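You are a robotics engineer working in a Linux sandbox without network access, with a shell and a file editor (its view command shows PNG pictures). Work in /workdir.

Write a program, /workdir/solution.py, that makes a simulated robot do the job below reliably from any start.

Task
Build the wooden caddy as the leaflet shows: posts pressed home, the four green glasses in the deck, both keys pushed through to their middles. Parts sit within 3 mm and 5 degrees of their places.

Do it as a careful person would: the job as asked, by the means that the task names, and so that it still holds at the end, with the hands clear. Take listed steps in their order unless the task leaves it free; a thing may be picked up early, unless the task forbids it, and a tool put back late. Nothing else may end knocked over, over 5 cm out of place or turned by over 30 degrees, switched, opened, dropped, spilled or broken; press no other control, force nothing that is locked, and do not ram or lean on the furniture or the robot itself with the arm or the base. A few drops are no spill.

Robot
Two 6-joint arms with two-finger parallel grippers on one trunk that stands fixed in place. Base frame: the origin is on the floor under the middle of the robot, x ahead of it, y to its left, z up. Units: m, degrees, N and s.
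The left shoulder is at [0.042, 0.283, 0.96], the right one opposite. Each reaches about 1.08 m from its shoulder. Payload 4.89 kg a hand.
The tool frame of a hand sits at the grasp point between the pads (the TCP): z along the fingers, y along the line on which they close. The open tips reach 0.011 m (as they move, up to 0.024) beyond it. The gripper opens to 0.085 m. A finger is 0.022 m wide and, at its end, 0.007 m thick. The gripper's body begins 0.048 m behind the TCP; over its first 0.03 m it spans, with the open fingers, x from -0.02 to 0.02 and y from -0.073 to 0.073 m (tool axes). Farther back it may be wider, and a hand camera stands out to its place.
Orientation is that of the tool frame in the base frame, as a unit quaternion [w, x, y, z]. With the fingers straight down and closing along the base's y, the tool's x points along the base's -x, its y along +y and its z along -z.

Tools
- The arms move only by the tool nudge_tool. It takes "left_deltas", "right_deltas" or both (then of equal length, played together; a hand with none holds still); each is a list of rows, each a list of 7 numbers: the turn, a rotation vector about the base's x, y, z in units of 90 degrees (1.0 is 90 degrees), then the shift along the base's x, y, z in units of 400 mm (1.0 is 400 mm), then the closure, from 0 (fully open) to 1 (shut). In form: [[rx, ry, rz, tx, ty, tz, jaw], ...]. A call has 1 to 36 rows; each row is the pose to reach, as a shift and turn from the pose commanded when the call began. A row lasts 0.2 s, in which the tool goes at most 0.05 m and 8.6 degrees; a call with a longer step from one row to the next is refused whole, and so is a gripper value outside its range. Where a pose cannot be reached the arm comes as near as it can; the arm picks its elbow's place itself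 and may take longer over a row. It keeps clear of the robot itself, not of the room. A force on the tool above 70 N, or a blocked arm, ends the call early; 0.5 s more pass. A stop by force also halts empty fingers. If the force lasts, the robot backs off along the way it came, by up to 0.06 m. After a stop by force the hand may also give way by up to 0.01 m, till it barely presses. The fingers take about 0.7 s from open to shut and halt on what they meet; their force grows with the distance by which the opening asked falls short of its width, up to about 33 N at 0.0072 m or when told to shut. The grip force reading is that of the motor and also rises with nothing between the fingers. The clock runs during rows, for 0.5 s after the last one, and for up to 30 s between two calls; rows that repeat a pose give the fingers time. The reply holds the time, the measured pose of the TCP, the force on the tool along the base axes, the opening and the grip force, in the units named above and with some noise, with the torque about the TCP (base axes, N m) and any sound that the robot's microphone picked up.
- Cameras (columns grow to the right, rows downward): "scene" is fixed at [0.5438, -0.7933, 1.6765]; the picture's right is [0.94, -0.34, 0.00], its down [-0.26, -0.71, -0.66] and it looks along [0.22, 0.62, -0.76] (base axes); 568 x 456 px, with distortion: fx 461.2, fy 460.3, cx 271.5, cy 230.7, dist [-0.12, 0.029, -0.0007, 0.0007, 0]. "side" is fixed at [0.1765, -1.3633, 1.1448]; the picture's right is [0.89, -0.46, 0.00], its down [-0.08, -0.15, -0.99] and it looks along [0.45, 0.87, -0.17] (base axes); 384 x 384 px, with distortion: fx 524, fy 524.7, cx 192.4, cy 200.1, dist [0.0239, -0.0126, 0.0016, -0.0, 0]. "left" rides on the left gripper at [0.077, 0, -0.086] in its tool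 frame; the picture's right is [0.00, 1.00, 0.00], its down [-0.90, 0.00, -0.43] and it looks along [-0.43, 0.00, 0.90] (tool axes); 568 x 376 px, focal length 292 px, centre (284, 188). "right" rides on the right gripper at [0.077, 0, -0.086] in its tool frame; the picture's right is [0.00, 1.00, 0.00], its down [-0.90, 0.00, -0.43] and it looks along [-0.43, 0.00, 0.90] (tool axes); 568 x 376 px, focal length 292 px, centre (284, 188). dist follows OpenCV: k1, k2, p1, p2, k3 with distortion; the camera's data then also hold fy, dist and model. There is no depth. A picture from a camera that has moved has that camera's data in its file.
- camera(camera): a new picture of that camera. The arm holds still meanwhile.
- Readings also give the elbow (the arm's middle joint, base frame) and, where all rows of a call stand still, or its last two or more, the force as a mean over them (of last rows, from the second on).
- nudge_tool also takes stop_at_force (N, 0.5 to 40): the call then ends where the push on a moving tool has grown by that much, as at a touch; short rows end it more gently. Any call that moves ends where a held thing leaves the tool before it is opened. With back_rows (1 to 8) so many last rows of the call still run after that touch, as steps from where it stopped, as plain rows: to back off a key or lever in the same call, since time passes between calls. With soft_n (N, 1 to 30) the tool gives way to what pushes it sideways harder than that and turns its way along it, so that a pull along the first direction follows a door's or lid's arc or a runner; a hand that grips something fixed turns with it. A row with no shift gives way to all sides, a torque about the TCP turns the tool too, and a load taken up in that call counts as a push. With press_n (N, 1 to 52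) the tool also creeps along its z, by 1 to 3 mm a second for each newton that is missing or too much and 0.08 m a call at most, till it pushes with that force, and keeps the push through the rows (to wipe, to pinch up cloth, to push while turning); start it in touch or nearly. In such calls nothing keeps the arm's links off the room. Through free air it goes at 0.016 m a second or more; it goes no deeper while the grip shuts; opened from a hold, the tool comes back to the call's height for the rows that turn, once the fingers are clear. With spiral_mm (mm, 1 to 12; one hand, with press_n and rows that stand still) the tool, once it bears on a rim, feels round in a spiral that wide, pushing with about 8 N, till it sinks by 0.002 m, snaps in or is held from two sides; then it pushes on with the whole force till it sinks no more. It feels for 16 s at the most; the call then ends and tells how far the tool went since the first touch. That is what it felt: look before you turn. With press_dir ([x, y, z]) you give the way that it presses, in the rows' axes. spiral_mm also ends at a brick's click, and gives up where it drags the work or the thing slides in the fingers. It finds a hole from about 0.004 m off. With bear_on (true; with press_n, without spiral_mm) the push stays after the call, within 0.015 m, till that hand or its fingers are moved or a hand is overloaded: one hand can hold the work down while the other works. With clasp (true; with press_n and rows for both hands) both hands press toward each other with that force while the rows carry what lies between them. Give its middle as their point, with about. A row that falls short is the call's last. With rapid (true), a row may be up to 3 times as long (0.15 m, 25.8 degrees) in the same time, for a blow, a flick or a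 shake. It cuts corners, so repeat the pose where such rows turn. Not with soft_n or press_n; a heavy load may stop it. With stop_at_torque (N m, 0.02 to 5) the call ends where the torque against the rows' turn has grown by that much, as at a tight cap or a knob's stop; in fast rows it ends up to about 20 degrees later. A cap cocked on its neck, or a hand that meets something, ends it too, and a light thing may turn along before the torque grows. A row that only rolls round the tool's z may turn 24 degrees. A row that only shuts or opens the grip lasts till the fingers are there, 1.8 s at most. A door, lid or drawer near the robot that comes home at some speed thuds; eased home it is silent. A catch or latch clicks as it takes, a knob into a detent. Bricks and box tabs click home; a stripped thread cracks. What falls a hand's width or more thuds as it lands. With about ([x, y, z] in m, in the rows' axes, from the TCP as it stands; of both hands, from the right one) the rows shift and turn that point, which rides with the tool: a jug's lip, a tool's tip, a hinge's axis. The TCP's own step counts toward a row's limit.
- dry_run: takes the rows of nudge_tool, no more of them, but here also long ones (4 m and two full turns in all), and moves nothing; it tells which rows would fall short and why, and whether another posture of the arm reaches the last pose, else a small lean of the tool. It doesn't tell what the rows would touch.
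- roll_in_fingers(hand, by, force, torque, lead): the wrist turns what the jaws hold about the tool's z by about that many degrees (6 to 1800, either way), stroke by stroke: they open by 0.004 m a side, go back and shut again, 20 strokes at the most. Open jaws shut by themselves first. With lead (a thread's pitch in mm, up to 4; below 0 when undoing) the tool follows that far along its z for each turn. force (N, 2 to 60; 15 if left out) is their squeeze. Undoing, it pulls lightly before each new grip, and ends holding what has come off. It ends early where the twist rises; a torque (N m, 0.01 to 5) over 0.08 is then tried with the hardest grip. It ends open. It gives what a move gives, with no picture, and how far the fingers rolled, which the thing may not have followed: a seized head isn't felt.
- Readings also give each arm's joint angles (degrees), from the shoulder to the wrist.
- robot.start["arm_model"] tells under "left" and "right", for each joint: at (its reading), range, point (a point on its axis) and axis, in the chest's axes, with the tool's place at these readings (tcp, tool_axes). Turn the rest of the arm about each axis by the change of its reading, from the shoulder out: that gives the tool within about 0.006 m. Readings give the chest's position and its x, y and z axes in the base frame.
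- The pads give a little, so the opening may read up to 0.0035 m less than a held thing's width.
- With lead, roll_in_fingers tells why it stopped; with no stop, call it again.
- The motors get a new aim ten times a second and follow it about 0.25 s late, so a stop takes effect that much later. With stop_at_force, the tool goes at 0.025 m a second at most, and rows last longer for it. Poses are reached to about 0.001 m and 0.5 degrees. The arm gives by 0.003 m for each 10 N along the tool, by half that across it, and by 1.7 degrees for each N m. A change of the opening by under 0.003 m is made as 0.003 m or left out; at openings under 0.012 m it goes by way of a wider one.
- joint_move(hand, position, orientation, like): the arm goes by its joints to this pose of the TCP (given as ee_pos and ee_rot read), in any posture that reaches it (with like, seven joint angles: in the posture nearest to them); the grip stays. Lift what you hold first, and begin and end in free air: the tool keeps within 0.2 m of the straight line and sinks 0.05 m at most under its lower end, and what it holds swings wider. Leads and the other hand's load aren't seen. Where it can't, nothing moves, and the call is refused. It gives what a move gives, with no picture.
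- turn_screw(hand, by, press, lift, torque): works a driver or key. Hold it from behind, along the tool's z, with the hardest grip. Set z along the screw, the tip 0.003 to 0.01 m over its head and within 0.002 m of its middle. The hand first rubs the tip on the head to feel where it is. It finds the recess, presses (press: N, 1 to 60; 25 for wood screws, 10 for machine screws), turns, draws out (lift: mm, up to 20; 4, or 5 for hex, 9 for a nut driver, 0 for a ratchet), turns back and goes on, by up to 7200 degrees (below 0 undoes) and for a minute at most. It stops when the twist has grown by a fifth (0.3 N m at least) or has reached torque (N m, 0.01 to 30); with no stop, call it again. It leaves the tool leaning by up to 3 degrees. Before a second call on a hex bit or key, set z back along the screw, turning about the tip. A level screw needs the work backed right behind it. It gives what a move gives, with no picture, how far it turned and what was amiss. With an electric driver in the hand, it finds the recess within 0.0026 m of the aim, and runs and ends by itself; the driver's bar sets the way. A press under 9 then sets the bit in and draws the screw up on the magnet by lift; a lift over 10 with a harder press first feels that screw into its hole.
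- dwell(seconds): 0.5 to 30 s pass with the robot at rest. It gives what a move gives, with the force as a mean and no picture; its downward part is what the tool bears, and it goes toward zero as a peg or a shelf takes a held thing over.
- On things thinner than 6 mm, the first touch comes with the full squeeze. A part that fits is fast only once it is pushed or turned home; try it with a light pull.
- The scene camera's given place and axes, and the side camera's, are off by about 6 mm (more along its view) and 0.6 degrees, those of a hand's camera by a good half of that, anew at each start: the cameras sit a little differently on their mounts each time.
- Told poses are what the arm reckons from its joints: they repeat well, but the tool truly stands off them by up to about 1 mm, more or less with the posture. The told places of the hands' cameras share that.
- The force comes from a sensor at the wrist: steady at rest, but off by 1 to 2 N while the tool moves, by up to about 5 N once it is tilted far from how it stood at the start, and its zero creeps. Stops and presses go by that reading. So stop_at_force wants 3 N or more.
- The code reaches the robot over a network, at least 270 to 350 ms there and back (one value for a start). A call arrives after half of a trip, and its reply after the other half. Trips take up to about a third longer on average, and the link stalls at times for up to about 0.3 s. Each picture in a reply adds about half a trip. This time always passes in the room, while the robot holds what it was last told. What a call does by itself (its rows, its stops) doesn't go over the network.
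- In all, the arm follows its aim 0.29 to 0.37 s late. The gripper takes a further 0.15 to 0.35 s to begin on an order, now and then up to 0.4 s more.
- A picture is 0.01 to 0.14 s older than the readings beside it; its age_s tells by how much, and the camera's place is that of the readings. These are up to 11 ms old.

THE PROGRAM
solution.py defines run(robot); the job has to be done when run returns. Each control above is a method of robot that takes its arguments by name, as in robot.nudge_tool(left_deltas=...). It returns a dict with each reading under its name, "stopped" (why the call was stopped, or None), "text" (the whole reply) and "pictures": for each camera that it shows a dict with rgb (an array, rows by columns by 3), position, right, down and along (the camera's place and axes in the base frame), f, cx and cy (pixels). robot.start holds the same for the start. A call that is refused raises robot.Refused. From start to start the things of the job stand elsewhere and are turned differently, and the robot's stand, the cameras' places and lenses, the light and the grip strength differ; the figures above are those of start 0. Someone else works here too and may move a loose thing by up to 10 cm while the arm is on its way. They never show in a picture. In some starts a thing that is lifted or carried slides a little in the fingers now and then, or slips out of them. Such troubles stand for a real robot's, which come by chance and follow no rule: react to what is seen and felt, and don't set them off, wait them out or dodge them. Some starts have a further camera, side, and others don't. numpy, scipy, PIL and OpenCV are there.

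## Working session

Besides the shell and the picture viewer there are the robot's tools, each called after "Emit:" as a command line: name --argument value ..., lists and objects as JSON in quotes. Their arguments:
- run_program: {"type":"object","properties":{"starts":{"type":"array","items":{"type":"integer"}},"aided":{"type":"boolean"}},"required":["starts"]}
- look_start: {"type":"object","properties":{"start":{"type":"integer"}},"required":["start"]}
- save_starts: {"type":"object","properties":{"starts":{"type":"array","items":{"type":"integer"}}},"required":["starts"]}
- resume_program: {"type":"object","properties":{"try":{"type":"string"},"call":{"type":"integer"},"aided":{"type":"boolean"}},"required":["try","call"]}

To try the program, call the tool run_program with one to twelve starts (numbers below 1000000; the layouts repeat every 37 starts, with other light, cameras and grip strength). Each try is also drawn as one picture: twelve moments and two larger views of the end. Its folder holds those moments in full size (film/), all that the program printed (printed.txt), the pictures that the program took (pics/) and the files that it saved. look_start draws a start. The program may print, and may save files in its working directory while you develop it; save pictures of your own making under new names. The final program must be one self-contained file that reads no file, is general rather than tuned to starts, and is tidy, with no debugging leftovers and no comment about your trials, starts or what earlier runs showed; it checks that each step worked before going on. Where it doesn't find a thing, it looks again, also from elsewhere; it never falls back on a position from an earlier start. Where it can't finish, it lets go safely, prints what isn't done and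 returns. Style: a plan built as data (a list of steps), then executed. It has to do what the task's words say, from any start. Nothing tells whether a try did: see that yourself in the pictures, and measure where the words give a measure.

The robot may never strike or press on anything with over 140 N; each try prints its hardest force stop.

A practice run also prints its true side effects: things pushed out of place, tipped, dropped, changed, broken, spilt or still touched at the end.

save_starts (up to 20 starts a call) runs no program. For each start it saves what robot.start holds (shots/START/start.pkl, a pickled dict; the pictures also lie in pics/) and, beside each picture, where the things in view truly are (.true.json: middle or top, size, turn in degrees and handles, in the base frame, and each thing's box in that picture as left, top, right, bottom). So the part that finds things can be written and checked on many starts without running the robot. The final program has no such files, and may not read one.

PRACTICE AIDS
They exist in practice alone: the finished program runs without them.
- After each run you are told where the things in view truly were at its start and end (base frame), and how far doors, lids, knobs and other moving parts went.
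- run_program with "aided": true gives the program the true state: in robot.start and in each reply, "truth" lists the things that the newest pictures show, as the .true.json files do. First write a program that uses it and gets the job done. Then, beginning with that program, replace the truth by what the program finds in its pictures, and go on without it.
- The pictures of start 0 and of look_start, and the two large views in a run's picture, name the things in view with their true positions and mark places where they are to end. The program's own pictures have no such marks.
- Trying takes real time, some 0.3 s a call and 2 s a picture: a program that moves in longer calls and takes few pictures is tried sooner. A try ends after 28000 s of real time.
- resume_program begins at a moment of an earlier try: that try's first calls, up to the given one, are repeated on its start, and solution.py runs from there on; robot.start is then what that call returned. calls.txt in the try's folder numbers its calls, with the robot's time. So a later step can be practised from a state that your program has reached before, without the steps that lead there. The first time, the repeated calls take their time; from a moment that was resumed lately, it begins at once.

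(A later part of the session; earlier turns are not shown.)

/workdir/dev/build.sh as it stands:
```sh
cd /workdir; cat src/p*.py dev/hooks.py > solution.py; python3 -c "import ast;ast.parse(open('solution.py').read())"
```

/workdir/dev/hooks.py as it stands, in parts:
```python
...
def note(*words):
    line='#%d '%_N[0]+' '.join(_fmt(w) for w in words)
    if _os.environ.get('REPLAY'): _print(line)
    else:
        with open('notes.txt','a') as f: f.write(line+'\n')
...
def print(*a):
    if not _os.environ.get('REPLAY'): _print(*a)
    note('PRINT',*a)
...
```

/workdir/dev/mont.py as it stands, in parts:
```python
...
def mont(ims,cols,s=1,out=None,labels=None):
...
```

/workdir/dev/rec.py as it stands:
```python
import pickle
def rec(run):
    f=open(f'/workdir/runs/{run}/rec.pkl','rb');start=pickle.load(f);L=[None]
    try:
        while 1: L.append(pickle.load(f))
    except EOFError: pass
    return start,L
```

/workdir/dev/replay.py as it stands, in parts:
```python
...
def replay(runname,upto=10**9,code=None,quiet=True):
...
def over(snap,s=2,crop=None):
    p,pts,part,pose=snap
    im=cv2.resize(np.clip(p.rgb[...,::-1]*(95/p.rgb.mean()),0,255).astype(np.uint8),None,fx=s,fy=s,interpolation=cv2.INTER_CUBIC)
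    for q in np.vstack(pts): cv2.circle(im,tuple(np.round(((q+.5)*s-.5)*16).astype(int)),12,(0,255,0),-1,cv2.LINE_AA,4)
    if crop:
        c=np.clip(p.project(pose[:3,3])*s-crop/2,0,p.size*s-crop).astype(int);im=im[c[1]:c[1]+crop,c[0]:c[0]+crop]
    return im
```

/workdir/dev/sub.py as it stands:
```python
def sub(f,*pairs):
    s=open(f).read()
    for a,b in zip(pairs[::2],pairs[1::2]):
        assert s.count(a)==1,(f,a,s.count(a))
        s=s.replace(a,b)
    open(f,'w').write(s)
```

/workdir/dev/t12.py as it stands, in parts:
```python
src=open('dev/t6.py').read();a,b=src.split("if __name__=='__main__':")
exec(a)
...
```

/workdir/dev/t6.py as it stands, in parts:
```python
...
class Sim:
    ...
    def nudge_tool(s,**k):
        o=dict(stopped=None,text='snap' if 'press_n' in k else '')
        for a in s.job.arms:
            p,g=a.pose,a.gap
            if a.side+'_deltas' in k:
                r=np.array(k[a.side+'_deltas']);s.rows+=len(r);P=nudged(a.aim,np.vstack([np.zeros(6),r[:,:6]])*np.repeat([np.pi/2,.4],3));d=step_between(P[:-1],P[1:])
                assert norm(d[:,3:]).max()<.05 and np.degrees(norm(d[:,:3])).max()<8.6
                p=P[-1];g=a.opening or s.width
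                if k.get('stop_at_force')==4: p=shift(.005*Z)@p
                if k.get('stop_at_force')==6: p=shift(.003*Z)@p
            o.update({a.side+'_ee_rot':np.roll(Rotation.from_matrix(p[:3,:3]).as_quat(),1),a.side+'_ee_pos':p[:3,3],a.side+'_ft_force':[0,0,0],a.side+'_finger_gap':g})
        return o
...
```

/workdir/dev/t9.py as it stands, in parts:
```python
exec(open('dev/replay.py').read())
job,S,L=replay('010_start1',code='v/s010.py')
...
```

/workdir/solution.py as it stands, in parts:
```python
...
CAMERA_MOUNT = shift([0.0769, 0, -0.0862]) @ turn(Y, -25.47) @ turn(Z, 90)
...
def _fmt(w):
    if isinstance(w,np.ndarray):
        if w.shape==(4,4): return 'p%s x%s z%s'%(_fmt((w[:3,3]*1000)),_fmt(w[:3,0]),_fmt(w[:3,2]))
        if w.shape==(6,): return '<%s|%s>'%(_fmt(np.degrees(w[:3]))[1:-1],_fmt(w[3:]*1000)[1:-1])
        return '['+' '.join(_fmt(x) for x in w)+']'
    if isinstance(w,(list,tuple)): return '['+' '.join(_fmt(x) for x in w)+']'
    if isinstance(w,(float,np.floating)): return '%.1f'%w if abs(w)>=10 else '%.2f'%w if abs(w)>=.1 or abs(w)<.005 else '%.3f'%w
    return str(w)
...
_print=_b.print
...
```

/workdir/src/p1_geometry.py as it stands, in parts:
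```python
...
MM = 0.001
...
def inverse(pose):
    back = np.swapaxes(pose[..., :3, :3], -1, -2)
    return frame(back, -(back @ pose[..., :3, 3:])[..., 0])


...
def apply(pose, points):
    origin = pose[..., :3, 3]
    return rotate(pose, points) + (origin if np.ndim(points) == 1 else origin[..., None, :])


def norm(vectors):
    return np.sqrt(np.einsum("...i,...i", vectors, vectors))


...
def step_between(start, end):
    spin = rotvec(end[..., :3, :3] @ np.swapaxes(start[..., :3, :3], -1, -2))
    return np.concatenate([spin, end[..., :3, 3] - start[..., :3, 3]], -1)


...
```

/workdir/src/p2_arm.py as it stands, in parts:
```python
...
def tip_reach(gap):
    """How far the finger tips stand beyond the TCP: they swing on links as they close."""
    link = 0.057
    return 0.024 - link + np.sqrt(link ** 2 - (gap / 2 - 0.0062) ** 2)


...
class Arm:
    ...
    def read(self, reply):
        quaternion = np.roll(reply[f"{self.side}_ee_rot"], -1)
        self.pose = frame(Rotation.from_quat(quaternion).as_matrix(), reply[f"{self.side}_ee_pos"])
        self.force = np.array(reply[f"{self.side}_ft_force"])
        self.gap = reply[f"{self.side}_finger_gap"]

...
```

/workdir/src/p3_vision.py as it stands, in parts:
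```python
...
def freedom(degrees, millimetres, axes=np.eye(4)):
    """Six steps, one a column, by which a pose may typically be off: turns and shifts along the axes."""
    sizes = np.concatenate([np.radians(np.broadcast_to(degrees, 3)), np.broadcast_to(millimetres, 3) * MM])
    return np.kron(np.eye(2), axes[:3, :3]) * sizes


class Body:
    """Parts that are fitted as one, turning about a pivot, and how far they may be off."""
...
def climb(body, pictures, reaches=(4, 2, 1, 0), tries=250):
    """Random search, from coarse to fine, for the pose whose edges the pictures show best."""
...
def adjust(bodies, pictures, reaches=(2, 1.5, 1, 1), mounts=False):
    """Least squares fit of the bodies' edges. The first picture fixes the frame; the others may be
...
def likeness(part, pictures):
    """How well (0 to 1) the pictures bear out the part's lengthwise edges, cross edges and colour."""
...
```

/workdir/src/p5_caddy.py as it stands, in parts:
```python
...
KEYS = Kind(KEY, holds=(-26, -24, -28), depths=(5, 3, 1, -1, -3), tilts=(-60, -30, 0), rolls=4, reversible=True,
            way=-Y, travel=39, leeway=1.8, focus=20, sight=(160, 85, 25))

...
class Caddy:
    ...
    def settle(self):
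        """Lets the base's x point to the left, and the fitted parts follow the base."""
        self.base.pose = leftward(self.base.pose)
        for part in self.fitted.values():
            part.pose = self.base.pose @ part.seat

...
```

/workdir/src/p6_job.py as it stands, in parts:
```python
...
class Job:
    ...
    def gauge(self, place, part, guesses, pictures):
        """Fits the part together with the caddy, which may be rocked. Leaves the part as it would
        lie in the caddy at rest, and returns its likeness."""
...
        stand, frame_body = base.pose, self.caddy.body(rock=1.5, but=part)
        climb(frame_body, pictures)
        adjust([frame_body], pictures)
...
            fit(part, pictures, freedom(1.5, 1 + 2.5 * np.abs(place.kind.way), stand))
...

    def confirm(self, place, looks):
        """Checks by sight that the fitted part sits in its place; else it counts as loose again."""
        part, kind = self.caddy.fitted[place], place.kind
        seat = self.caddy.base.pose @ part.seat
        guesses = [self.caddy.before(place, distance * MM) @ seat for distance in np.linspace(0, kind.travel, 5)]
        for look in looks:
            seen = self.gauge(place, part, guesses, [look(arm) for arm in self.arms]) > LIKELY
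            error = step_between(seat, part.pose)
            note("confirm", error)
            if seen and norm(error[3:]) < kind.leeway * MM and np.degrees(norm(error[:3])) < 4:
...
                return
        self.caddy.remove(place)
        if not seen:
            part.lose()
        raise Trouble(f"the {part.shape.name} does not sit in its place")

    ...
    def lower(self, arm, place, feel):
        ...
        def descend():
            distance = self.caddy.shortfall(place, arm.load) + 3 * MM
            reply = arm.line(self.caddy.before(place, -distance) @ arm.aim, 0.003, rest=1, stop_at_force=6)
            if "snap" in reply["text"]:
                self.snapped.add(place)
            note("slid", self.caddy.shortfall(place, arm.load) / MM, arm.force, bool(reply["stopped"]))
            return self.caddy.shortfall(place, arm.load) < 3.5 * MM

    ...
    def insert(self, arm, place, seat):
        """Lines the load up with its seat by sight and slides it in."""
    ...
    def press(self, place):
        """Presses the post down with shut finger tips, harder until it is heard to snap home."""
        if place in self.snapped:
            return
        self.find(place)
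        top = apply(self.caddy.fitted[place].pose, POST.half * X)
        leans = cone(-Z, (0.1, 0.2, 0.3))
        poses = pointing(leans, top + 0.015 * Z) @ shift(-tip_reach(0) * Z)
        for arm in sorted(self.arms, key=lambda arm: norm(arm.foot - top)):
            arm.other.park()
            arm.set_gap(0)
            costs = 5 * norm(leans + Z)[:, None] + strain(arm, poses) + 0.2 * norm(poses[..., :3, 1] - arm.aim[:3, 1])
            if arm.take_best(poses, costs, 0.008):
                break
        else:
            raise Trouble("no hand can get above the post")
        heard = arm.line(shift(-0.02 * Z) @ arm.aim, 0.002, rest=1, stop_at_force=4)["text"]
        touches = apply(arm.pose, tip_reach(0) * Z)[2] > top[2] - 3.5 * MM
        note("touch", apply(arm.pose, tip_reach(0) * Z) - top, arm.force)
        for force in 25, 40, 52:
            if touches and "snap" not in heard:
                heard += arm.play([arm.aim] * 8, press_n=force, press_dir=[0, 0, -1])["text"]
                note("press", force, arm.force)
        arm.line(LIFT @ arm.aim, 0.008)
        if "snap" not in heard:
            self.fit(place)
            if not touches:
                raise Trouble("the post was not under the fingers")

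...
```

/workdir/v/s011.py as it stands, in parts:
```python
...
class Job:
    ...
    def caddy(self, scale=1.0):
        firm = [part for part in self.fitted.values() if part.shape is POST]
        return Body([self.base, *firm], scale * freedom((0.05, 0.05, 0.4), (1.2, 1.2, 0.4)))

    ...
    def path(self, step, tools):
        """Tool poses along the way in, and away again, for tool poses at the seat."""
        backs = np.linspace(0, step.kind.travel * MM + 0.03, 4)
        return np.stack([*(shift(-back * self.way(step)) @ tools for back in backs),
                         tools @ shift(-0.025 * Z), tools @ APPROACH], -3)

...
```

```bash
cd /workdir; python3 - <<'E'
import sys;sys.path.insert(0,'dev')
from sub import sub
s=open('src/p6_job.py').read()
a=s.index('        base, results = self.caddy.base, []');b=s.index('    def confirm')
s=s[:a]+'''        base, stand = self.caddy.base, self.caddy.base.pose
        around = self.caddy.body(rock=1.5, but=part)
        climb(around, pictures)
        self.caddy.settle()
        results = []
        for guess in guesses:
            part.pose = guess
            body = Body([part], freedom(1.5, 1 + 2.5 * np.abs(place.kind.way), stand))
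            climb(body, pictures)
            adjust([body, around], pictures)
            results.append((likeness(part, pictures) - 0.05 * bool(results), inverse(base.pose) @ part.pose))
        note("gauge", [r[0] for r in results], "caddy", step_between(stand, base.pose))
        value, relative = max(results, key=lambda result: result[0])
        base.pose = stand
        self.caddy.settle()
        part.pose = stand @ relative
        return value

'''+s[b:]
open('src/p6_job.py','w').write(s)
sub('src/p6_job.py','@ arm.aim, 0.003, rest=1, stop_at_force=6)','@ arm.aim, 0.003, rest=1, stop_at_force=8)','apply(arm.pose, tip_reach(0) * Z) - top,','(apply(arm.pose, tip_reach(0) * Z) - top) / MM,')
sub('src/p5_caddy.py','leeway=1.8','leeway=2.2')
sub('dev/t6.py',"if k.get('stop_at_force')==6:","if k.get('stop_at_force') in (6,8) and a.load:")
E
cat > dev/sum.py <<'E'
import sys,re,glob,numpy as np
num=lambda s:[float(x) for x in re.findall(r'-?\d+\.?\d*',s)]
for d in sorted(glob.glob('/workdir/runs/%s_*'%sys.argv[1]),key=lambda d:int(d.split('start')[1])):
    if len(sys.argv)>2 and d.split('start')[1] not in sys.argv[2:]: continue
    L=open(d+'/notes.txt').read().split('\n');step='';M={};ev=[]
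    def lo(k,v): M[k]=min(M.get(k,9),v)
    def hi(k,v): M[k]=max(M.get(k,0),v)
    for l in L:
        w=l.split()
        if len(w)<2: continue
        if w[1]=='CHECKPOINT': step=next((k for k in('glass','deck','handle','key','post') if k in l),'')[:1]
        elif w[1]=='pick': lo('pick '+('w' if step in 'pdh' else step),float(w[4]))
        elif w[1]=='measure':
            v=num(l)[1:];b=v[:2] if v[0]+v[1]+.04>v[2]+v[3] else v[2:4];lo('held '+step,b[0]);lo('base',b[1])
            if np.linalg.norm(v[7:10])>2.5 or np.linalg.norm(v[4:7])>2.5: ev.append('%s slide %s %.1fmm %.1fd'%(w[0],step,np.linalg.norm(v[7:10]),np.linalg.norm(v[4:7])))
        elif w[1]=='gauge': lo('seat '+step,max(num(l.split('[')[1].split(']')[0])));hi('rock',abs(num(l.split('<')[1])[1]))
        elif w[1]=='confirm': v=num(l)[1:];hi('err '+step,np.linalg.norm(v[3:]));hi('ang',np.linalg.norm(v[:3]))
        elif w[1]=='slid' and float(w[2])>2.5: ev.append('%s caught %s %s'%(w[0],step,w[2]))
        elif w[1]=='thread' and float(w[2])-float(w[3])>2: ev.append('%s keycaught %s'%(w[0],w[2]))
        elif w[1]=='press': hi('press',float(w[2]))
        elif w[1]=='HEARD' and 'snap' in l: M['snaps']=M.get('snaps',0)+1
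        elif w[1]=='examined': ev.append('%s exam %s %s'%(w[0],w[2][0],w[3]))
        elif w[1] in('HEARD','REACH','search','cannot') or w[1]=='STOPPED' and 'left the' not in l: ev.append(l[:70])
        elif w[1]=='PRINT': ev.append(w[0]+' !'+l.split('PRINT')[1].split(':')[-1][:70])
        elif w[1]=='END': ev.append(w[3]+'s')
    print(d.split('/')[-1],' '.join('%s=%.2g'%(k.replace(' ','.'),v) for k,v in sorted(M.items())));print('    ','; '.join(ev))
E
sh dev/build.sh; python3 dev/sum.py 013; rm -rf runs/00[3-7]_* runs/009_* runs/010_* runs/011_start3
```

```text
013_start3 ang=2.1 base=0.62 err.d=0.65 err.g=2 err.h=0.95 err.k=1.4 err.p=2.1 held.d=0.69 held.g=0.58 held.h=0.65 held.k=0.65 held.p=0.6 pick.g=0.43 pick.k=0.63 pick.w=0.85 press=25 rock=1.1 seat.d=0.72 seat.g=0.6 seat.h=0.65 seat.k=0.5 seat.p=0.6 snaps=2
     #38 exam g 0.61; #57 caught p 10.9; #82 ! the post slipped out of the fingers; #82 search 1 [post]; #100 slide p 3.8mm 0.6d; #106 caught p 11.2; #131 ! the deck slipped out of the fingers; #131 search 1 [deck]; #222 slide g 1.7mm 2.6d; #348 ! The caddy is built.; 912s
013_start68 ang=0.93 base=0.7 err.d=0.46 err.g=1.4 err.h=0.21 err.k=2 err.p=1.3 held.d=0.57 held.g=0.56 held.h=0.69 held.k=0.68 held.p=0.69 pick.g=0.54 pick.k=0.52 pick.w=0.85 press=25 rock=0.29 seat.d=0.73 seat.g=0.66 seat.h=0.72 seat.k=0.6 seat.p=0.68 snaps=2
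     #38 exam g 0.55; #316 ! the key does not sit in its place; #346 ! The caddy is built.; 937s
```

Emit:
run_program --starts '[45,52,59,71,66,50,54,65]'

```text
start 45: the program ran to its end; ended at 1444 s after 485 calls; force stops 0; side effects: none; picture: runs/014_start45/film.png
truly, at the start (base frame, m): pale key middle [0.79, 0.315, 0.784], turned -90.0 degrees; pale key middle [0.79, 0.255, 0.784], turned -90.0 degrees; caddy deck middle [0.635, 0.03, 0.783], turned -90.0 degrees; caddy handle middle [0.555, 0.03, 0.785], turned -90.0 degrees; green shot glass middle [0.626, -0.348, 0.781], turned -175.0 degrees; green shot glass middle [0.735, -0.204, 0.801], turned -141.0 degrees; green shot glass middle [0.677, -0.357, 0.781], turned 4.0 degrees; green shot glass middle [0.784, -0.29, 0.801], turned 72.0 degrees; caddy post middle [0.618, 0.325, 0.778], turned -2.0 degrees; caddy post middle [0.618, 0.247, 0.778], turned -2.0 degrees; long grey work board middle [0.68, 0.03, 0.769], turned -90.0 degrees; table carton front wall middle [0.879, 0.21, 0.795], turned to -0.0 degrees (shut 0.0, open 90.0); table carton top flap middle [0.905, 0.21, 0.828], turned to -0.0 degrees (shut 0.0, open 100.0); caddy base middle [0.75, 0.03, 0.779], turned -90.0 degrees; table carton slotted tuck middle [0.932, 0.21, 0.818], turned to 0.0 degrees (shut 0.0, open 80.0); shot glass middle [0.96, 0.287, 0.794], turned -90.0 degrees
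truly, at the end (base frame, m): pale key middle [0.79, 0.315, 0.784], turned -90.0 degrees; pale key middle [0.79, 0.255, 0.784], turned -90.0 degrees; caddy deck middle [0.635, 0.03, 0.783], turned -90.0 degrees; caddy handle middle [0.555, 0.03, 0.785], turned -90.0 degrees; green shot glass middle [0.626, -0.348, 0.781], turned -175.0 degrees; green shot glass middle [0.735, -0.204, 0.801], turned -141.0 degrees; green shot glass middle [0.677, -0.357, 0.781], turned 4.0 degrees; green shot glass middle [0.784, -0.29, 0.801], turned 72.0 degrees; caddy post middle [0.75, -0.106, 0.862], turned -90.0 degrees; caddy post middle [0.59, 0.25, 0.778], turned 168.0 degrees
truly, parts that move: table carton front wall turns from 0 (shut) to 90 (open) degrees: -0 at the start, -0 to -0 on the way, -0 at the end; table carton top flap turns from 0 (shut) to 100 (open) degrees: -0 at the start, -0 to -0 on the way, -0 at the end; table carton slotted tuck turns from 0 (shut) to 80 (open) degrees: 0 at the start, 0 to 0 on the way, 0 at the end; kitchen scale tare button slides from 0 (shut) to 2 (open) mm: -0 at the start, -0 to -0 on the way, -0 at the end
stand the left post in the base: the post does not go in
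stand the left post in the base: the post does not go in
stand the left post in the base: the post does not go in
stand the left post in the base: the post lies askew in the fingers
stand the left post in the base: the post does not go in
stand the left post in the base: the post does not go in
stand the left post in the base: the post does not go in
stand the left post in the base: the post does not go in
Not done: stand the left post in the base; press the left post home; lower the deck over the posts; put glass 1 in the deck; put glass 2 in the deck; put glass 3 in the deck; put glass 4 in the deck; lay the handle on the posts; push the left key through; push the right key through; check the left key again; take the hands away

start 52: the program ran to its end; ended at 964 s after 346 calls; force stops 0; side effects: none; picture: runs/014_start52/film.png
truly, at the start (base frame, m): pale key middle [0.74, 0.365, 0.784], turned -90.0 degrees; pale key middle [0.74, 0.305, 0.784], turned -90.0 degrees; caddy deck middle [0.585, 0.08, 0.783], turned -90.0 degrees; caddy handle middle [0.505, 0.08, 0.785], turned -90.0 degrees; green shot glass middle [0.506, -0.138, 0.801], turned 136.0 degrees; green shot glass middle [0.712, -0.179, 0.801], turned -93.0 degrees; green shot glass middle [0.581, -0.295, 0.781], turned 31.0 degrees; green shot glass middle [0.792, -0.3, 0.781], turned 26.0 degrees; caddy post middle [0.568, 0.375, 0.778], turned -3.0 degrees; caddy post middle [0.568, 0.297, 0.778], turned -3.0 degrees; caddy leaflet middle [0.917, -0.318, 0.893], turned -89.0 degrees; long grey work board middle [0.63, 0.08, 0.769], turned -90.0 degrees; kitchen scale tare button middle [0.744, 0.495, 0.779], slid to -0.0 (shut 0.0, open 0.002); caddy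 base middle [0.7, 0.08, 0.779], turned -90.0 degrees; table carton front wall middle [0.829, 0.26, 0.795], turned to -0.0 degrees (shut 0.0, open 90.0); table carton top flap middle [0.855, 0.26, 0.828], turned to -0.0 degrees (shut 0.0, open 100.0)
truly, at the end (base frame, m): pale key middle [0.701, 0.216, 0.928], turned -90.0 degrees; pale key middle [0.7, -0.056, 0.928], turned -90.0 degrees; caddy deck middle [0.701, 0.08, 0.819], turned -90.0 degrees; caddy handle middle [0.701, 0.08, 0.917], turned -90.0 degrees; green shot glass middle [0.701, 0.167, 0.821], turned 150.0 degrees; green shot glass middle [0.702, 0.109, 0.821], turned -61.0 degrees; green shot glass middle [0.701, 0.051, 0.821], turned -150.0 degrees; green shot glass middle [0.702, -0.007, 0.821], turned 122.0 degrees; caddy post middle [0.7, 0.216, 0.862], turned 90.0 degrees; caddy post middle [0.7, -0.056, 0.862], turned -90.0 degrees
truly, parts that move: kitchen scale tare button slides from 0 (shut) to 2 (open) mm: -0 at the start, -0 to -0 on the way, -0 at the end; table carton front wall turns from 0 (shut) to 90 (open) degrees: -0 at the start, -0 to -0 on the way, -0 at the end; table carton top flap turns from 0 (shut) to 100 (open) degrees: -0 at the start, -0 to -0 on the way, -0 at the end; table carton slotted tuck turns from 0 (shut) to 80 (open) degrees: 0 at the start, 0 to 0 on the way, 0 at the end
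stand the right post in the base: the post slipped out of the fingers
The caddy is built.

start 59: the program ran to its end; ended at 842 s after 309 calls; force stops 0; side effects: none; picture: runs/014_start59/film.png
truly, at the start (base frame, m): pale key middle [0.84, 0.265, 0.784], turned -90.0 degrees; pale key middle [0.84, 0.205, 0.784], turned -90.0 degrees; caddy deck middle [0.685, -0.02, 0.783], turned -90.0 degrees; caddy handle middle [0.605, -0.02, 0.785], turned -90.0 degrees; green shot glass middle [0.564, -0.309, 0.801], turned -14.0 degrees; green shot glass middle [0.743, -0.238, 0.801], turned -88.0 degrees; green shot glass middle [0.8, -0.413, 0.781], turned 173.0 degrees; green shot glass middle [0.739, -0.414, 0.781], turned 8.0 degrees; caddy post middle [0.668, 0.275, 0.778], turned -2.0 degrees; caddy post middle [0.668, 0.197, 0.778], turned -2.0 degrees; long grey work board middle [0.73, -0.02, 0.769], turned -90.0 degrees; caddy base middle [0.8, -0.02, 0.779], turned -90.0 degrees
truly, at the end (base frame, m): pale key middle [0.801, 0.116, 0.928], turned -91.0 degrees; pale key middle [0.8, -0.156, 0.928], turned -91.0 degrees; caddy deck middle [0.801, -0.019, 0.819], turned -90.0 degrees; caddy handle middle [0.801, -0.02, 0.917], turned -90.0 degrees; green shot glass middle [0.801, 0.067, 0.821], turned 21.0 degrees; green shot glass middle [0.803, 0.009, 0.821], turned -73.0 degrees; green shot glass middle [0.801, -0.049, 0.821], turned 174.0 degrees; green shot glass middle [0.801, -0.106, 0.821], turned 0.0 degrees; caddy post middle [0.8, -0.156, 0.862], turned -90.0 degrees; caddy post middle [0.801, 0.116, 0.862], turned -90.0 degrees; fragile label middle [0.407, 0.797, 0.815], turned 0.0 degrees
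truly, parts that move: kitchen scale tare button slides from 0 (shut) to 2 (open) mm: -0 at the start, -0 to -0 on the way, -0 at the end; table carton front wall turns from 0 (shut) to 90 (open) degrees: -0 at the start, -0 to -0 on the way, -0 at the end; table carton top flap turns from 0 (shut) to 100 (open) degrees: -0 at the start, -0 to -0 on the way, -0 at the end; table carton slotted tuck turns from 0 (shut) to 80 (open) degrees: 0 at the start, 0 to 0 on the way, 0 at the end
The caddy is built.

start 71: the program ran to its end; ended at 858 s after 312 calls; force stops 0; side effects: none; picture: runs/014_start71/film.png
truly, at the start (base frame, m): pale key middle [0.79, 0.265, 0.784], turned -90.0 degrees; pale key middle [0.79, 0.205, 0.784], turned -90.0 degrees; caddy deck middle [0.635, -0.02, 0.783], turned -90.0 degrees; caddy handle middle [0.555, -0.02, 0.785], turned -90.0 degrees; green shot glass middle [0.659, -0.257, 0.801], turned 178.0 degrees; green shot glass middle [0.677, -0.42, 0.781], turned -163.0 degrees; green shot glass middle [0.832, -0.401, 0.781], turned 124.0 degrees; green shot glass middle [0.756, -0.247, 0.801], turned -49.0 degrees; caddy post middle [0.618, 0.275, 0.778], turned -4.0 degrees; caddy post middle [0.618, 0.197, 0.778], turned -4.0 degrees; kitchen scale tare button middle [0.794, 0.395, 0.779], slid to -0.0 (shut 0.0, open 0.002); long grey work board middle [0.68, -0.02, 0.769], turned -90.0 degrees; table carton top flap middle [0.905, 0.16, 0.828], turned to -0.0 degrees (shut 0.0, open 100.0); table carton front wall middle [0.879, 0.16, 0.795], turned to -0.0 degrees (shut 0.0, open 90.0); caddy base middle [0.75, -0.02, 0.779], turned -90.0 degrees
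truly, at the end (base frame, m): pale key middle [0.75, 0.115, 0.928], turned -90.0 degrees; pale key middle [0.751, -0.156, 0.928], turned -90.0 degrees; caddy deck middle [0.75, -0.02, 0.819], turned -90.0 degrees; caddy handle middle [0.751, -0.02, 0.917], turned -90.0 degrees; green shot glass middle [0.751, 0.067, 0.821], turned -152.0 degrees; green shot glass middle [0.75, -0.048, 0.821], turned -59.0 degrees; green shot glass middle [0.751, -0.106, 0.821], turned 123.0 degrees; green shot glass middle [0.75, 0.009, 0.821], turned -20.0 degrees; caddy post middle [0.75, -0.156, 0.862], turned -90.0 degrees; caddy post middle [0.75, 0.116, 0.862], turned -90.0 degrees
truly, parts that move: kitchen scale tare button slides from 0 (shut) to 2 (open) mm: -0 at the start, -0 to -0 on the way, -0 at the end; table carton top flap turns from 0 (shut) to 100 (open) degrees: -0 at the start, -0 to -0 on the way, -0 at the end; table carton front wall turns from 0 (shut) to 90 (open) degrees: -0 at the start, -0 to -0 on the way, -0 at the end; table carton slotted tuck turns from 0 (shut) to 80 (open) degrees: 0 at the start, 0 to 0 on the way, 0 at the end
stand the left post in the base: the post is not where it was
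The caddy is built.

start 66: the program ran to its end; ended at 860 s after 315 calls; force stops 0; side effects: none; picture: runs/014_start66/film.png
truly, at the start (base frame, m): pale key middle [0.89, 0.315, 0.784], turned -90.0 degrees; pale key middle [0.89, 0.255, 0.784], turned -90.0 degrees; caddy deck middle [0.735, 0.03, 0.783], turned -90.0 degrees; caddy handle middle [0.655, 0.03, 0.785], turned -90.0 degrees; green shot glass middle [0.662, -0.287, 0.801], turned -51.0 degrees; green shot glass middle [0.91, -0.359, 0.781], turned -2.0 degrees; green shot glass middle [0.742, -0.213, 0.801], turned -98.0 degrees; green shot glass middle [0.752, -0.359, 0.781], turned 17.0 degrees; caddy post middle [0.718, 0.325, 0.778], turned -2.0 degrees; caddy post middle [0.718, 0.247, 0.778], turned -2.0 degrees
truly, at the end (base frame, m): pale key middle [0.85, 0.166, 0.928], turned -90.0 degrees; pale key middle [0.85, -0.106, 0.928], turned -91.0 degrees; caddy deck middle [0.85, 0.03, 0.819], turned -90.0 degrees; caddy handle middle [0.851, 0.03, 0.917], turned -90.0 degrees; green shot glass middle [0.851, 0.117, 0.821], turned -20.0 degrees; green shot glass middle [0.851, -0.056, 0.821], turned -16.0 degrees; green shot glass middle [0.849, 0.06, 0.821], turned -85.0 degrees; green shot glass middle [0.849, 0.001, 0.821], turned -145.0 degrees; caddy post middle [0.85, -0.106, 0.862], turned -90.0 degrees; caddy post middle [0.85, 0.166, 0.862], turned -90.0 degrees
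truly, parts that move: table carton front wall turns from 0 (shut) to 90 (open) degrees: -0 at the start, -0 to -0 on the way, -0 at the end; table carton top flap turns from 0 (shut) to 100 (open) degrees: -0 at the start, -0 to -0 on the way, -0 at the end; table carton slotted tuck turns from 0 (shut) to 80 (open) degrees: 0 at the start, 0 to 0 on the way, 0 at the end; kitchen scale tare button slides from 0 (shut) to 2 (open) mm: -0 at the start, -0 to -0 on the way, -0 at the end
The caddy is built.

start 50: the program ran to its end; ended at 861 s after 323 calls; force stops 0; side effects: none; picture: runs/014_start50/film.png
truly, at the start (base frame, m): pale key middle [0.74, 0.315, 0.784], turned -90.0 degrees; pale key middle [0.74, 0.255, 0.784], turned -90.0 degrees; caddy deck middle [0.585, 0.03, 0.783], turned -90.0 degrees; caddy handle middle [0.505, 0.03, 0.785], turned -90.0 degrees; green shot glass middle [0.476, -0.366, 0.781], turned -13.0 degrees; green shot glass middle [0.656, -0.361, 0.78], turned -178.0 degrees; green shot glass middle [0.608, -0.178, 0.801], turned 131.0 degrees; green shot glass middle [0.502, -0.187, 0.801], turned -53.0 degrees; caddy post middle [0.568, 0.325, 0.778], turned -3.0 degrees; caddy post middle [0.568, 0.247, 0.778], turned -3.0 degrees; table carton top flap middle [0.855, 0.21, 0.828], turned to -0.0 degrees (shut 0.0, open 100.0); kitchen scale tare button middle [0.744, 0.445, 0.779], slid to -0.0 (shut 0.0, open 0.002); table carton front wall middle [0.829, 0.21, 0.795], turned to -0.0 degrees (shut 0.0, open 90.0); table carton slotted tuck middle [0.882, 0.21, 0.818], turned to 0.0 degrees (shut 0.0, open 80.0); shot glass middle [0.91, 0.287, 0.794], turned -90.0 degrees; long grey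 work board middle [0.63, 0.03, 0.769], turned -90.0 degrees
truly, at the end (base frame, m): pale key middle [0.701, 0.166, 0.928], turned -90.0 degrees; pale key middle [0.701, -0.106, 0.928], turned -90.0 degrees; caddy deck middle [0.7, 0.03, 0.819], turned -90.0 degrees; caddy handle middle [0.7, 0.03, 0.917], turned -90.0 degrees; green shot glass middle [0.7, 0.001, 0.821], turned 76.0 degrees; green shot glass middle [0.701, -0.055, 0.821], turned -150.0 degrees; green shot glass middle [0.7, 0.06, 0.821], turned 146.0 degrees; green shot glass middle [0.7, 0.117, 0.821], turned -24.0 degrees; caddy post middle [0.7, -0.106, 0.862], turned -90.0 degrees; caddy post middle [0.7, 0.166, 0.862], turned 90.0 degrees
truly, parts that move: table carton top flap turns from 0 (shut) to 100 (open) degrees: -0 at the start, -0 to -0 on the way, -0 at the end; kitchen scale tare button slides from 0 (shut) to 2 (open) mm: -0 at the start, -0 to -0 on the way, -0 at the end; table carton front wall turns from 0 (shut) to 90 (open) degrees: -0 at the start, -0 to -0 on the way, -0 at the end; table carton slotted tuck turns from 0 (shut) to 80 (open) degrees: 0 at the start, 0 to 0 on the way, 0 at the end
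stand the left post in the base: the post slipped out of the fingers
The caddy is built.

start 54: the program ran to its end; ended at 815 s after 311 calls; force stops 0; side effects: none; picture: runs/014_start54/film.png
truly, at the start (base frame, m): pale key middle [0.69, 0.365, 0.784], turned -90.0 degrees; pale key middle [0.69, 0.305, 0.784], turned -90.0 degrees; caddy deck middle [0.535, 0.08, 0.783], turned -90.0 degrees; caddy handle middle [0.455, 0.08, 0.785], turned -90.0 degrees; green shot glass middle [0.619, -0.188, 0.801], turned -84.0 degrees; green shot glass middle [0.606, -0.12, 0.801], turned -2.0 degrees; green shot glass middle [0.527, -0.3, 0.781], turned -14.0 degrees; green shot glass middle [0.689, -0.311, 0.78], turned -16.0 degrees; caddy post middle [0.518, 0.375, 0.778], turned -3.0 degrees; caddy post middle [0.518, 0.297, 0.778], turned -3.0 degrees; table carton top flap middle [0.805, 0.26, 0.828], turned to -0.0 degrees (shut 0.0, open 100.0); long grey work board middle [0.58, 0.08, 0.769], turned -90.0 degrees; table carton front wall middle [0.779, 0.26, 0.795], turned to -0.0 degrees (shut 0.0, open 90.0); caddy base middle [0.65, 0.08, 0.779], turned -90.0 degrees; shot glass middle [0.807, 0.285, 0.794], turned 66.0 degrees; table carton slotted tuck middle [0.832, 0.26, 0.818], turned to 0.0 degrees (shut 0.0, open 80.0)
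truly, at the end (base frame, m): pale key middle [0.651, -0.056, 0.928], turned -90.0 degrees; pale key middle [0.651, 0.216, 0.928], turned -90.0 degrees; caddy deck middle [0.65, 0.08, 0.819], turned -90.0 degrees; caddy handle middle [0.651, 0.079, 0.917], turned -90.0 degrees; green shot glass middle [0.651, 0.11, 0.821], turned -55.0 degrees; green shot glass middle [0.651, 0.167, 0.821], turned 13.0 degrees; green shot glass middle [0.651, -0.006, 0.821], turned 73.0 degrees; green shot glass middle [0.65, 0.052, 0.821], turned -33.0 degrees; caddy post middle [0.65, -0.056, 0.862], turned -90.0 degrees; caddy post middle [0.65, 0.216, 0.862], turned -90.0 degrees
truly, parts that move: table carton top flap turns from 0 (shut) to 100 (open) degrees: -0 at the start, -0 to -0 on the way, -0 at the end; table carton front wall turns from 0 (shut) to 90 (open) degrees: -0 at the start, -0 to -0 on the way, -0 at the end; table carton slotted tuck turns from 0 (shut) to 80 (open) degrees: 0 at the start, 0 to 0 on the way, 0 at the end; kitchen scale tare button slides from 0 (shut) to 2 (open) mm: -0 at the start, -0 to -0 on the way, -0 at the end
put glass 1 in the deck: the fingers did not get round the glass
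The caddy is built.

start 65: the program ran to its end; ended at 1417 s after 531 calls; force stops 0; side effects: none; picture: runs/014_start65/film.png
truly, at the start (base frame, m): pale key middle [0.74, 0.315, 0.784], turned -90.0 degrees; pale key middle [0.74, 0.255, 0.784], turned -90.0 degrees; caddy deck middle [0.585, 0.03, 0.783], turned -90.0 degrees; caddy handle middle [0.505, 0.03, 0.785], turned -90.0 degrees; green shot glass middle [0.532, -0.224, 0.801], turned -177.0 degrees; green shot glass middle [0.432, -0.359, 0.781], turned 171.0 degrees; green shot glass middle [0.783, -0.257, 0.801], turned 87.0 degrees; green shot glass middle [0.668, -0.363, 0.781], turned -8.0 degrees; caddy post middle [0.568, 0.325, 0.778], turned -2.0 degrees; caddy post middle [0.568, 0.247, 0.778], turned -2.0 degrees; kitchen scale tare button middle [0.744, 0.445, 0.779], slid to -0.0 (shut 0.0, open 0.002); kitchen scale middle [0.83, 0.5, 0.769], turned -90.0 degrees; table carton top flap middle [0.855, 0.21, 0.828], turned to -0.0 degrees (shut 0.0, open 100.0); table carton front wall middle [0.829, 0.21, 0.795], turned to -0.0 degrees (shut 0.0, open 90.0); caddy base middle [0.7, 0.03, 0.779], turned -90.0 degrees; caddy leaflet middle [0.935, -0.359, 0.893], turned -92.0 degrees
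truly, at the end (base frame, m): pale key middle [0.69, 0.188, 0.928], turned -88.0 degrees; pale key middle [0.699, -0.084, 0.928], turned -88.0 degrees; caddy deck middle [0.696, 0.052, 0.819], turned -88.0 degrees; caddy handle middle [0.696, 0.052, 0.917], turned -89.0 degrees; green shot glass middle [0.693, 0.138, 0.821], turned -145.0 degrees; green shot glass middle [0.696, 0.023, 0.821], turned -76.0 degrees; green shot glass middle [0.694, 0.081, 0.821], turned 121.0 degrees; green shot glass middle [0.698, -0.035, 0.821], turned -33.0 degrees; caddy post middle [0.699, -0.084, 0.862], turned -88.0 degrees; caddy post middle [0.693, 0.188, 0.862], turned 91.0 degrees
truly, parts that move: kitchen scale tare button slides from 0 (shut) to 2 (open) mm: -0 at the start, -0 to -0 on the way, -0 at the end; table carton top flap turns from 0 (shut) to 100 (open) degrees: -0 at the start, -0 to -0 on the way, -0 at the end; table carton front wall turns from 0 (shut) to 90 (open) degrees: -0 at the start, -0 to -0 on the way, -0 at the end; table carton slotted tuck turns from 0 (shut) to 80 (open) degrees: 0 at the start, 0 to 0 on the way, 0 at the end
check the left key again: the key does not sit in its place
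check the left key again: the key lies askew in the fingers
check the left key again: the key is not where it was
check the left key again: the key slipped out of the fingers
check the left key again: the key is not to be found
check the left key again: the key is not to be found
check the left key again: the fingers did not get round the key
check the left key again: the key is not to be found
Not done: check the left key again; take the hands away
```

```bash
cd /workdir; python3 dev/sum.py 014 | cut -c1-700; echo; sed -n '/CHECKPOINT stand the left/,$p' runs/014_start45/notes.txt | head -32 | sed 's/-0.00 /0 /g; s/0.00 /0 /g' | cut -c1-170; echo; sed -n '/CHECKPOINT push the left/,$p' runs/014_start65/notes.txt | grep -v -E "entry|gap|grip " | head -42 | sed 's/-0.00 /0 /g; s/0.00 /0 /g' | cut -c1-150
```

```text
014_start45 ang=1.4 base=0.55 err.p=2.8 held.p=0.28 pick.w=0.77 press=25 rock=1.3 seat.p=0.55 snaps=1
     #38 exam g 0.57; #51 slide p 5.2mm 0.7d; #57 caught p 12.8; #63 caught p 12.5; #65 caught p 10.8; #71 caught p 12.0; #73 caught p 10.2; #79 caught p 11.7; #80 STOPPED stopped in row 3 (left hand): it sank and bears again, or ; #108 slide p 8.2mm 0.7d; #114 caught p 14.7; #120 caught p 14.1; #122 caught p 12.3; #128 caught p 11.7; #130 caught p 9.88; #136 caught p 11.9; #138 caught p 10.1; #139 ! the post does not go in; #159 slide p 5.5mm 0.7d; #165 caught p 7.80; #171 caught p 8.60; #173 caught p 7.09; #177 slide p 4.1mm 2.7d; #179 caught p 10.5; #181 caught p 9.15; #187 caught p 6.77; #189 caught p 5.50; #190 ! the post does not go in; #209 slide p 6.1mm 0.8d; #215 caught p 9.82; #221
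014_start50 ang=1.4 base=0.6 err.d=0.46 err.g=1.3 err.h=0.76 err.k=1.2 err.p=1.3 held.d=0.52 held.g=0.58 held.h=0.68 held.k=0.64 held.p=0.59 pick.g=0.5 pick.k=0.48 pick.w=0.78 press=25 rock=0.59 seat.d=0.63 seat.g=0.49 seat.h=0.69 seat.k=0.46 seat.p=0.64 snaps=2
     #45 slide p 2.1mm 2.9d; #51 caught p 10.7; #77 ! the post slipped out of the fingers; #77 search 1 [post]; #226 slide g 2.9mm 3.1d; #323 ! The caddy is built.; 1023s
014_start52 ang=1.3 base=0.66 err.d=0.61 err.g=1.1 err.h=0.95 err.k=1.1 err.p=1.1 held.d=0.59 held.g=0.54 held.h=0.69 held.k=0.63 held.p=0.57 pick.g=0.56 pick.k=0.55 pick.w=0.82 press=25 rock=0.46 seat.d=0.63 seat.g=0.5 seat.h=0.64 seat.k=0.27 seat.p=0.57 snaps=2
     #38 exam g 0.49; #44 exam g 0.18; #51 exam g 0.17; #58 ! the post slipped out of the fingers; #58 search 1 [post]; #138 slide d 4.1mm 0.1d; #185 slide g 5.7mm 1.1d; #210 slide g 5.5mm 2.4d; #346 ! The caddy is built.; 1110s
014_start54 ang=1.1 base=0.52 err.d=0.58 err.g=0.85 err.h=0.68 err.k=1.2 err.p=1.7 held.d=0.49 held.g=0.53 held.h=0.72 held.k=0.58 held.p=0.62 pick.g=0.66 pick.k=0.57 pick.w=0.66 press=25 rock=0.76 seat.d=0.65 seat.g=0.58 seat.h=0.67 seat.k=0.43 seat.p=0.62 snaps=2
     #124 ! the fingers did not get round the glass; #124 search 1 [glass]; #311 ! The caddy is built.; 956s
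014_start59 ang=1.2 base=0.61 err.d=0.69 err.g=1.9 err.h=0.96 err.k=1.9 err.p=1.3 held.d=0.58 held.g=0.58 held.h=0.7 held.k=0.66 held.p=0.64 pick.g=0.66 pick.k=0.46 pick.w=0.77 press=25 rock=3 seat.d=0.67 seat.g=0.56 seat.h=0.61 seat.k=0.54 seat.p=0.59 snaps=2
     #258 keycaught 44.2; #309 ! The caddy is built.; 1033s
014_start65 ang=1.2 base=0.64 err.d=0.42 err.g=1.2 err.h=0.32 err.k=2.4 err.p=1.3 held.d=0.47 held.g=0.56 held.h=0.68 held.k=0.32 held.p=0.59 pick.g=0.53 pick.k=0.02 pick.w=0.81 press=25 rock=3 seat.d=0.63 seat.g=0.5 seat.h=0.68 seat.k=0.47 seat.p=0.59 snaps=2
     #38 exam g 0.51; #120 caught d 130.6; #126 caught d 131.1; #169 slide g 2.8mm 1.2d; #270 slide k 4.0mm 3.4d; #274 keycaught 43.3; #278 slide k 3.2mm 3.3d; #323 ! the key does not sit in its place; #337 slide k 5.4mm 3.3d; #337 ! the key lies askew in the fingers; #346 ! the key is not where it was; #346 search 1 [key]; #358 ! the key slipped out of the fingers; #358 search 1 [key]; #369 exam k 0.64; #369 search 7 [key]; #384 search 7 [key]; #400 ! the key is not to be found; #400 search 1 [key]; #411 exam k 0.66; #411 search 7 [key]; #426 search 7 [key]; #442 ! the key is not to be found; #442 search 1 [key]; #453 exam k 0.63; #453 search 7 [key]; #474 ! the fingers did not get round th
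014_start66 ang=2.1 base=0.59 err.d=0.46 err.g=2.3 err.h=0.26 err.k=2 err.p=1.3 held.d=0.53 held.g=0.46 held.h=0.53 held.k=0.68 held.p=0.58 pick.g=0.43 pick.k=0.43 pick.w=0.8 press=25 rock=0.69 seat.d=0.64 seat.g=0.43 seat.h=0.56 seat.k=0.52 seat.p=0.63 snaps=2
     #38 exam g 0.60; #44 exam g 0.60; #315 ! The caddy is built.; 1015s
014_start71 ang=1.1 base=0.66 err.d=0.45 err.g=1.7 err.h=1.1 err.k=1.6 err.p=1.2 held.d=0.64 held.g=0.61 held.h=0.7 held.k=0.73 held.p=0.61 pick.g=0.52 pick.k=0.53 pick.w=0.005 press=25 rock=0.19 seat.d=0.68 seat.g=0.59 seat.h=0.61 seat.k=0.58 seat.p=0.62 snaps=2
     #65 ! the post is not where it was; #65 search 1 [post]; #136 slide g 2.9mm 0.5d; #312 ! The caddy is built.; 1018s

#92 CHECKPOINT stand the left post in the base
#92 grip 2.02
#95 pick left post 0.85 <0 0.017 -0.032|-2.14 -0.34 0.20> p[638.9 246.8 796.7] x[-0.76 0 0.64] z[-0.64 0 -0.76] 0.054
#99 gap 0.030 None
#108 measure [[0.41 0.58] [0.44 0.58]] <-0.039 -0.59 -0.28|-1.53 -0.47 -8.04> <0.009 0.008 -0.016|0.47 1.86 0.065>
#112 measure [[0.37 0.50] [0.36 0.55]] <-0.054 -0.036 -0.057|-0.15 -0.097 -0.95> <0 0.006 0.009|0.27 0.14 -0.10>
#113 entry <0.12 0.020 0.16|-0.078 0.051 -0.26>
#114 slid 14.7 [0.10 1.00 1.10] True
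#118 measure [[0.37 0.50] [0.36 0.55]] <-0.12 0.074 0.025|0.27 0.028 0.37> <0.011 0.008 0.082|0.23 8.39 0.035>
#119 entry <0.13 -0.16 -0.23|-0.13 -0.013 -0.069>
#120 slid 14.1 [-0.10 0.40 2.40] True
#122 slid 12.3 [-0.50 1.10 2.10] True
#126 measure [[0.43 0.60] [0.46 0.60]] <-0.60 -0.18 0.10|0.52 0.47 0.24> <0.016 0.007 0.018|0.11 -0.086 0.16>
#127 entry <-0.044 -0.31 -0.100|0.092 0.38 -0.16>
#128 slid 11.7 [-0.20 0.40 1.00] True
#130 slid 9.88 [-0.10 0.70 2.40] True
#134 measure [[0.45 0.60] [0.47 0.55]] <-0.18 -0.16 -0.17|-1.43 -0.15 -1.15> <0.011 0 -0.016|0.18 -0.57 0.025>
#135 entry <0.21 -0.039 -0.34|0.43 0.28 0.041>
#136 slid 11.9 [0.70 1.20 1.50] True
#138 slid 10.1 [0.90 1.40 1.80] True
#139 PRINT stand the left post in the base: the post does not go in
#139 CHECKPOINT stand the left post in the base
#147 grip 2.77
#149 pick left post 0.78 <0.014 -0.013 0.20|-4.14 0.47 0.14> p[636.3 247.3 795.4] x[-0.71 -0.006 0.71] z[-0.71 0 -0.71] 0.054
#153 gap 0.030 None
#159 measure [[0.56 0.69] [0.56 0.72]] <-0.50 -0.41 -0.28|0.87 -0.18 -5.45> <-0.006 0.009 -0.11|-1.11 -7.29 -0.25>
#163 measure [[0.50 0.68] [0.55 0.69]] <-0.32 0.23 0.22|0.36 0.58 1.13> <0.026 0 -0.024|-0.19 -6.22 0.77>
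#164 entry <-0.054 0.13 0.15|0.55 0.22 -0.027>
#165 slid 7.80 [0 -0.40 2.20] True
#169 measure [[0.50 0.76] [0.50 0.79]] <0.032 -0.15 -0.35|-1.80 -0.47 -0.24> <0.030 0.009 -0.030|-0.26 0.54 0.79>
#170 entry <0.010 -0.24 -0.15|-0.11 -0.47 -0.47>
#171 slid 8.60 [0.50 0.40 2.70] True

#254 CHECKPOINT push the left key through
#257 pick left key 0.58 <0 -0.088 -0.23|-0.061 0.093 0.087> p[705.6 315.2 801.5] x[-0.91 0 -0.42] z[0.42 0 -0.91] 0.034
#266 measure [[0.70 0.80] [0.70 0.80]] <0.012 -0.32 0.058|-0.92 -0.077 -0.10> <-0.006 -0.008 0.071|1.01 1.21 -0.12>
#270 measure [[0.51 0.76] [0.52 0.77]] <0.024 -3.43 0.11|-3.62 0.012 1.72> <0 0 0.018|0 0.061 0.057>
#274 gauge [0.61] caddy <0 3.00 -0.21|0.89 0.11 1.19>
#274 thread 43.3 31.4 [-1.30 -0.50 2.10]
#278 measure [[0.64 0.80] [0.64 0.80]] <-0.020 3.30 0.029|3.01 0.15 -1.18> <0 -0.008 -0.19|0.12 -0.15 -0.13>
#282 gauge [0.63] caddy <0 -0.26 0.012|0.44 0.075 -0.32>
#282 thread 32.0 32.1 [0.60 0.10 1.90]
#285 gauge [0.47] caddy <-0.006 -0.25 -0.013|-0.15 0.41 -0.062>
#285 thread -1.28 -0.24 [-0.10 0.60 2.40]
#290 gauge [0.54 0.49 0.13 0.14 0.14] caddy <0 -0.076 0.054|-0.22 0.051 -0.24>
#290 confirm <0.22 0.15 -0.55|-0.79 -0.62 -0.076>
#290 CHECKPOINT push the right key through
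#293 pick left key 0.45 <0 -0.10 -0.27|-0.49 0.19 0.040> p[704.1 255.4 800.6] x[-0.86 0 -0.50] z[0.50 0 -0.86] 0.034
#303 measure [[0.64 0.76] [0.64 0.76]] <-0.076 -0.19 0.081|-0.82 -0.12 -0.51> <0 0.027 0.00|0.052 0.19 0.030>
#307 measure [[0.72 0.71] [0.72 0.71]] <-0.071 -0.055 0.051|-0.19 0.017 0.062> <0 0.024 0.020|-0.083 -0.014 -0.019>
#311 gauge [0.71] caddy <0 0.088 -0.00|-0.077 -0.19 0.22>
#311 thread 32.9 32.8 [-1.20 -1.80 2.50]
#314 gauge [0.62] caddy <0.009 0.13 -0.064|0.046 -0.17 -0.095>
#314 thread -1.63 -0.61 [-0.30 0 2.50]
#319 gauge [0.64 0.60 0.20 0.19 0.21] caddy <0.018 0.098 -0.043|0.057 -0.053 -0.36>
#319 confirm <0.89 -0.18 -0.75|0.57 -0.084 -0.22>
#319 CHECKPOINT check the left key again
#323 gauge [0.58 0.37 0.55 0.15 0.054] caddy <0 0.075 0.10|0.20 -0.34 -0.57>
#323 confirm <0.11 0.17 -0.13|-2.42 -0.24 0.034>
#323 PRINT check the left key again: the key does not sit in its place
#323 CHECKPOINT check the left key again
#326 pick left key 0.50 <0 0.031 0.064|0.74 -0.16 0.11> p[664.3 165.8 946.2] x[-0.91 0 -0.42] z[0.42 0 -0.91] 0.034
#333 measure [[0.53 0.76] [0.27 0.75]] <-0.039 -0.42 0.020|-1.59 0.13 0.071> <0 0.016 -0.031|-0.16 0.068 0.019>
#337 measure [[0.27 0.74] [0.32 0.73]] <-0.029 -3.28 -0.011|-4.41 0.010 3.06> <0.011 0.013 -0.00|0.30 -0.042 0.43>
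#337 PRINT check the left key again: the key lies askew in the fingers
#337 CHECKPOINT check the left key again
#346 pick right key 0.020 <0 0.088 1.15|2.54 -1.80 0.28> p[665.4 163.3 945.8] x[-0.87 -0.015 -0.50] z[0.50 0.010 -0.87] 0.034
#346 PRINT check the left key again: the key is not where it was
#346 CHECKPOINT check the left key again
#346 search 1 [key]
#351 plausible key 0.50 0.58 p[514.6 138.6 783.7] x[1.00 0 -0.010] z[0.010 -0.045 1.00]
#353 pick left key 0.44 <-0.006 -0.006 -0.61|-0.74 2.70 -0.058> p[480.6 140.6 804.2] x[-0.97 0.018 -0.25] z[0.25 0.042 -0.97] 0.034
#358 STOPPED stopped in row 5 (left hand): the held thing left the tool; the commanded pose is now the measured one
#358 PRINT check the left key again: the key slipped out of the fingers
#358 CHECKPOINT check the left key again
```

```bash
cd /workdir; head -24 runs/014_start45/notes.txt | sed 's/-0.00 /0 /g; s/0.00 /0 /g; s/ z\[.*//' | cut -c1-150; cat > dev/t11.py <<'E'
exec(open('dev/replay.py').read())
job,snaps,L=replay(sys.argv[1],code=f'runs/{sys.argv[1]}/solution.py',upto=max(map(int,sys.argv[4:]))+1)
ns=[int(n) for n in sys.argv[4:] if int(n) in snaps]
s,crop=float(sys.argv[2]),int(sys.argv[3]) or None
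mont([over(snaps[n],s,crop) for n in ns],3 if crop else 2,labels=ns)
_print(ns,[_fmt(step_between(CAMERA_MOUNT,a.mount)) for a in job.arms],_fmt(job.room.table*1000))
E
python3 dev/t11.py 014_start45 1.3 0 2 4 111 112
```

```text
#0 CHECKPOINT find the parts
#4 board 0.44 p[681.0 29.8 763.6] x[0 1.00 -0.00]
#4 plausible deck 0.28 0.83 p[635.5 30.0 781.9] x[0 1.00 0.00]
#4 plausible deck 0.28 0.36 p[637.1 146.1 772.5] x[0 -1.00 0.009]
#4 plausible deck 0.28 0.36 p[637.1 146.1 772.5] x[0 -1.00 0.009]
#4 plausible base 0.28 0.85 p[751.0 29.7 778.0] x[0 -1.00 0.00]
#4 plausible base 0.28 0.35 p[687.4 -466.0 769.2] x[0.018 1.00 -0.006]
#4 plausible base 0.28 0.31 p[581.4 85.9 788.1] x[0 -1.00 0.00]
#4 plausible base 0.28 0.35 p[687.4 -466.0 769.2] x[0.018 1.00 -0.006]
#4 plausible base 0.28 0.31 p[581.4 85.9 788.1] x[0 -1.00 0.00]
#4 plausible post 0.28 0.75 p[619.2 325.1 777.1] x[1.00 0 0.00]
#4 plausible post 0.28 0.73 p[619.6 247.1 777.1] x[1.00 0 -0.00]
#4 plausible post 0.28 0.37 p[555.9 -12.0 777.2] x[-0.013 1.00 -0.00]
#4 plausible post 0.28 0.37 p[555.1 137.7 787.1] x[-0.055 -1.00 0.00]
#4 plausible post 0.28 0.37 p[555.9 -12.0 777.2] x[-0.013 1.00 -0.00]
#4 plausible post 0.28 0.37 p[555.1 137.7 787.1] x[-0.055 -1.00 0.00]
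#4 plausible handle 0.28 0.82 p[555.6 30.6 784.0] x[0 -1.00 -0.00]
#4 plausible handle 0.28 0.39 p[634.9 -475.8 765.1] x[0 -1.00 -0.00]
#4 plausible handle 0.28 0.39 p[634.9 -475.8 765.1] x[0 -1.00 -0.00]
#32 plausible key 0.50 0.65 p[787.3 315.4 785.0] x[1.00 0 0.00]
#32 plausible key 0.50 0.60 p[787.5 256.2 785.1] x[1.00 0 -0.00]
#32 plausible glass 0.50 0.58 p[784.0 -290.1 801.6] x[0 0 1.00]
#32 plausible glass 0.50 0.56 p[735.5 -203.7 801.4] x[0 0 1.00]
#32 plausible glass 0.50 0.53 p[625.8 -348.4 781.6] x[0.23 -0.97 0.067]
[2, 4, 111, 112] ['<0.23 -0.16 -0.25|1.81 -0.083 -10.2>', '<0.32 -0.057 -0.41|2.57 -0.16 -1.79>'] 760.7
```

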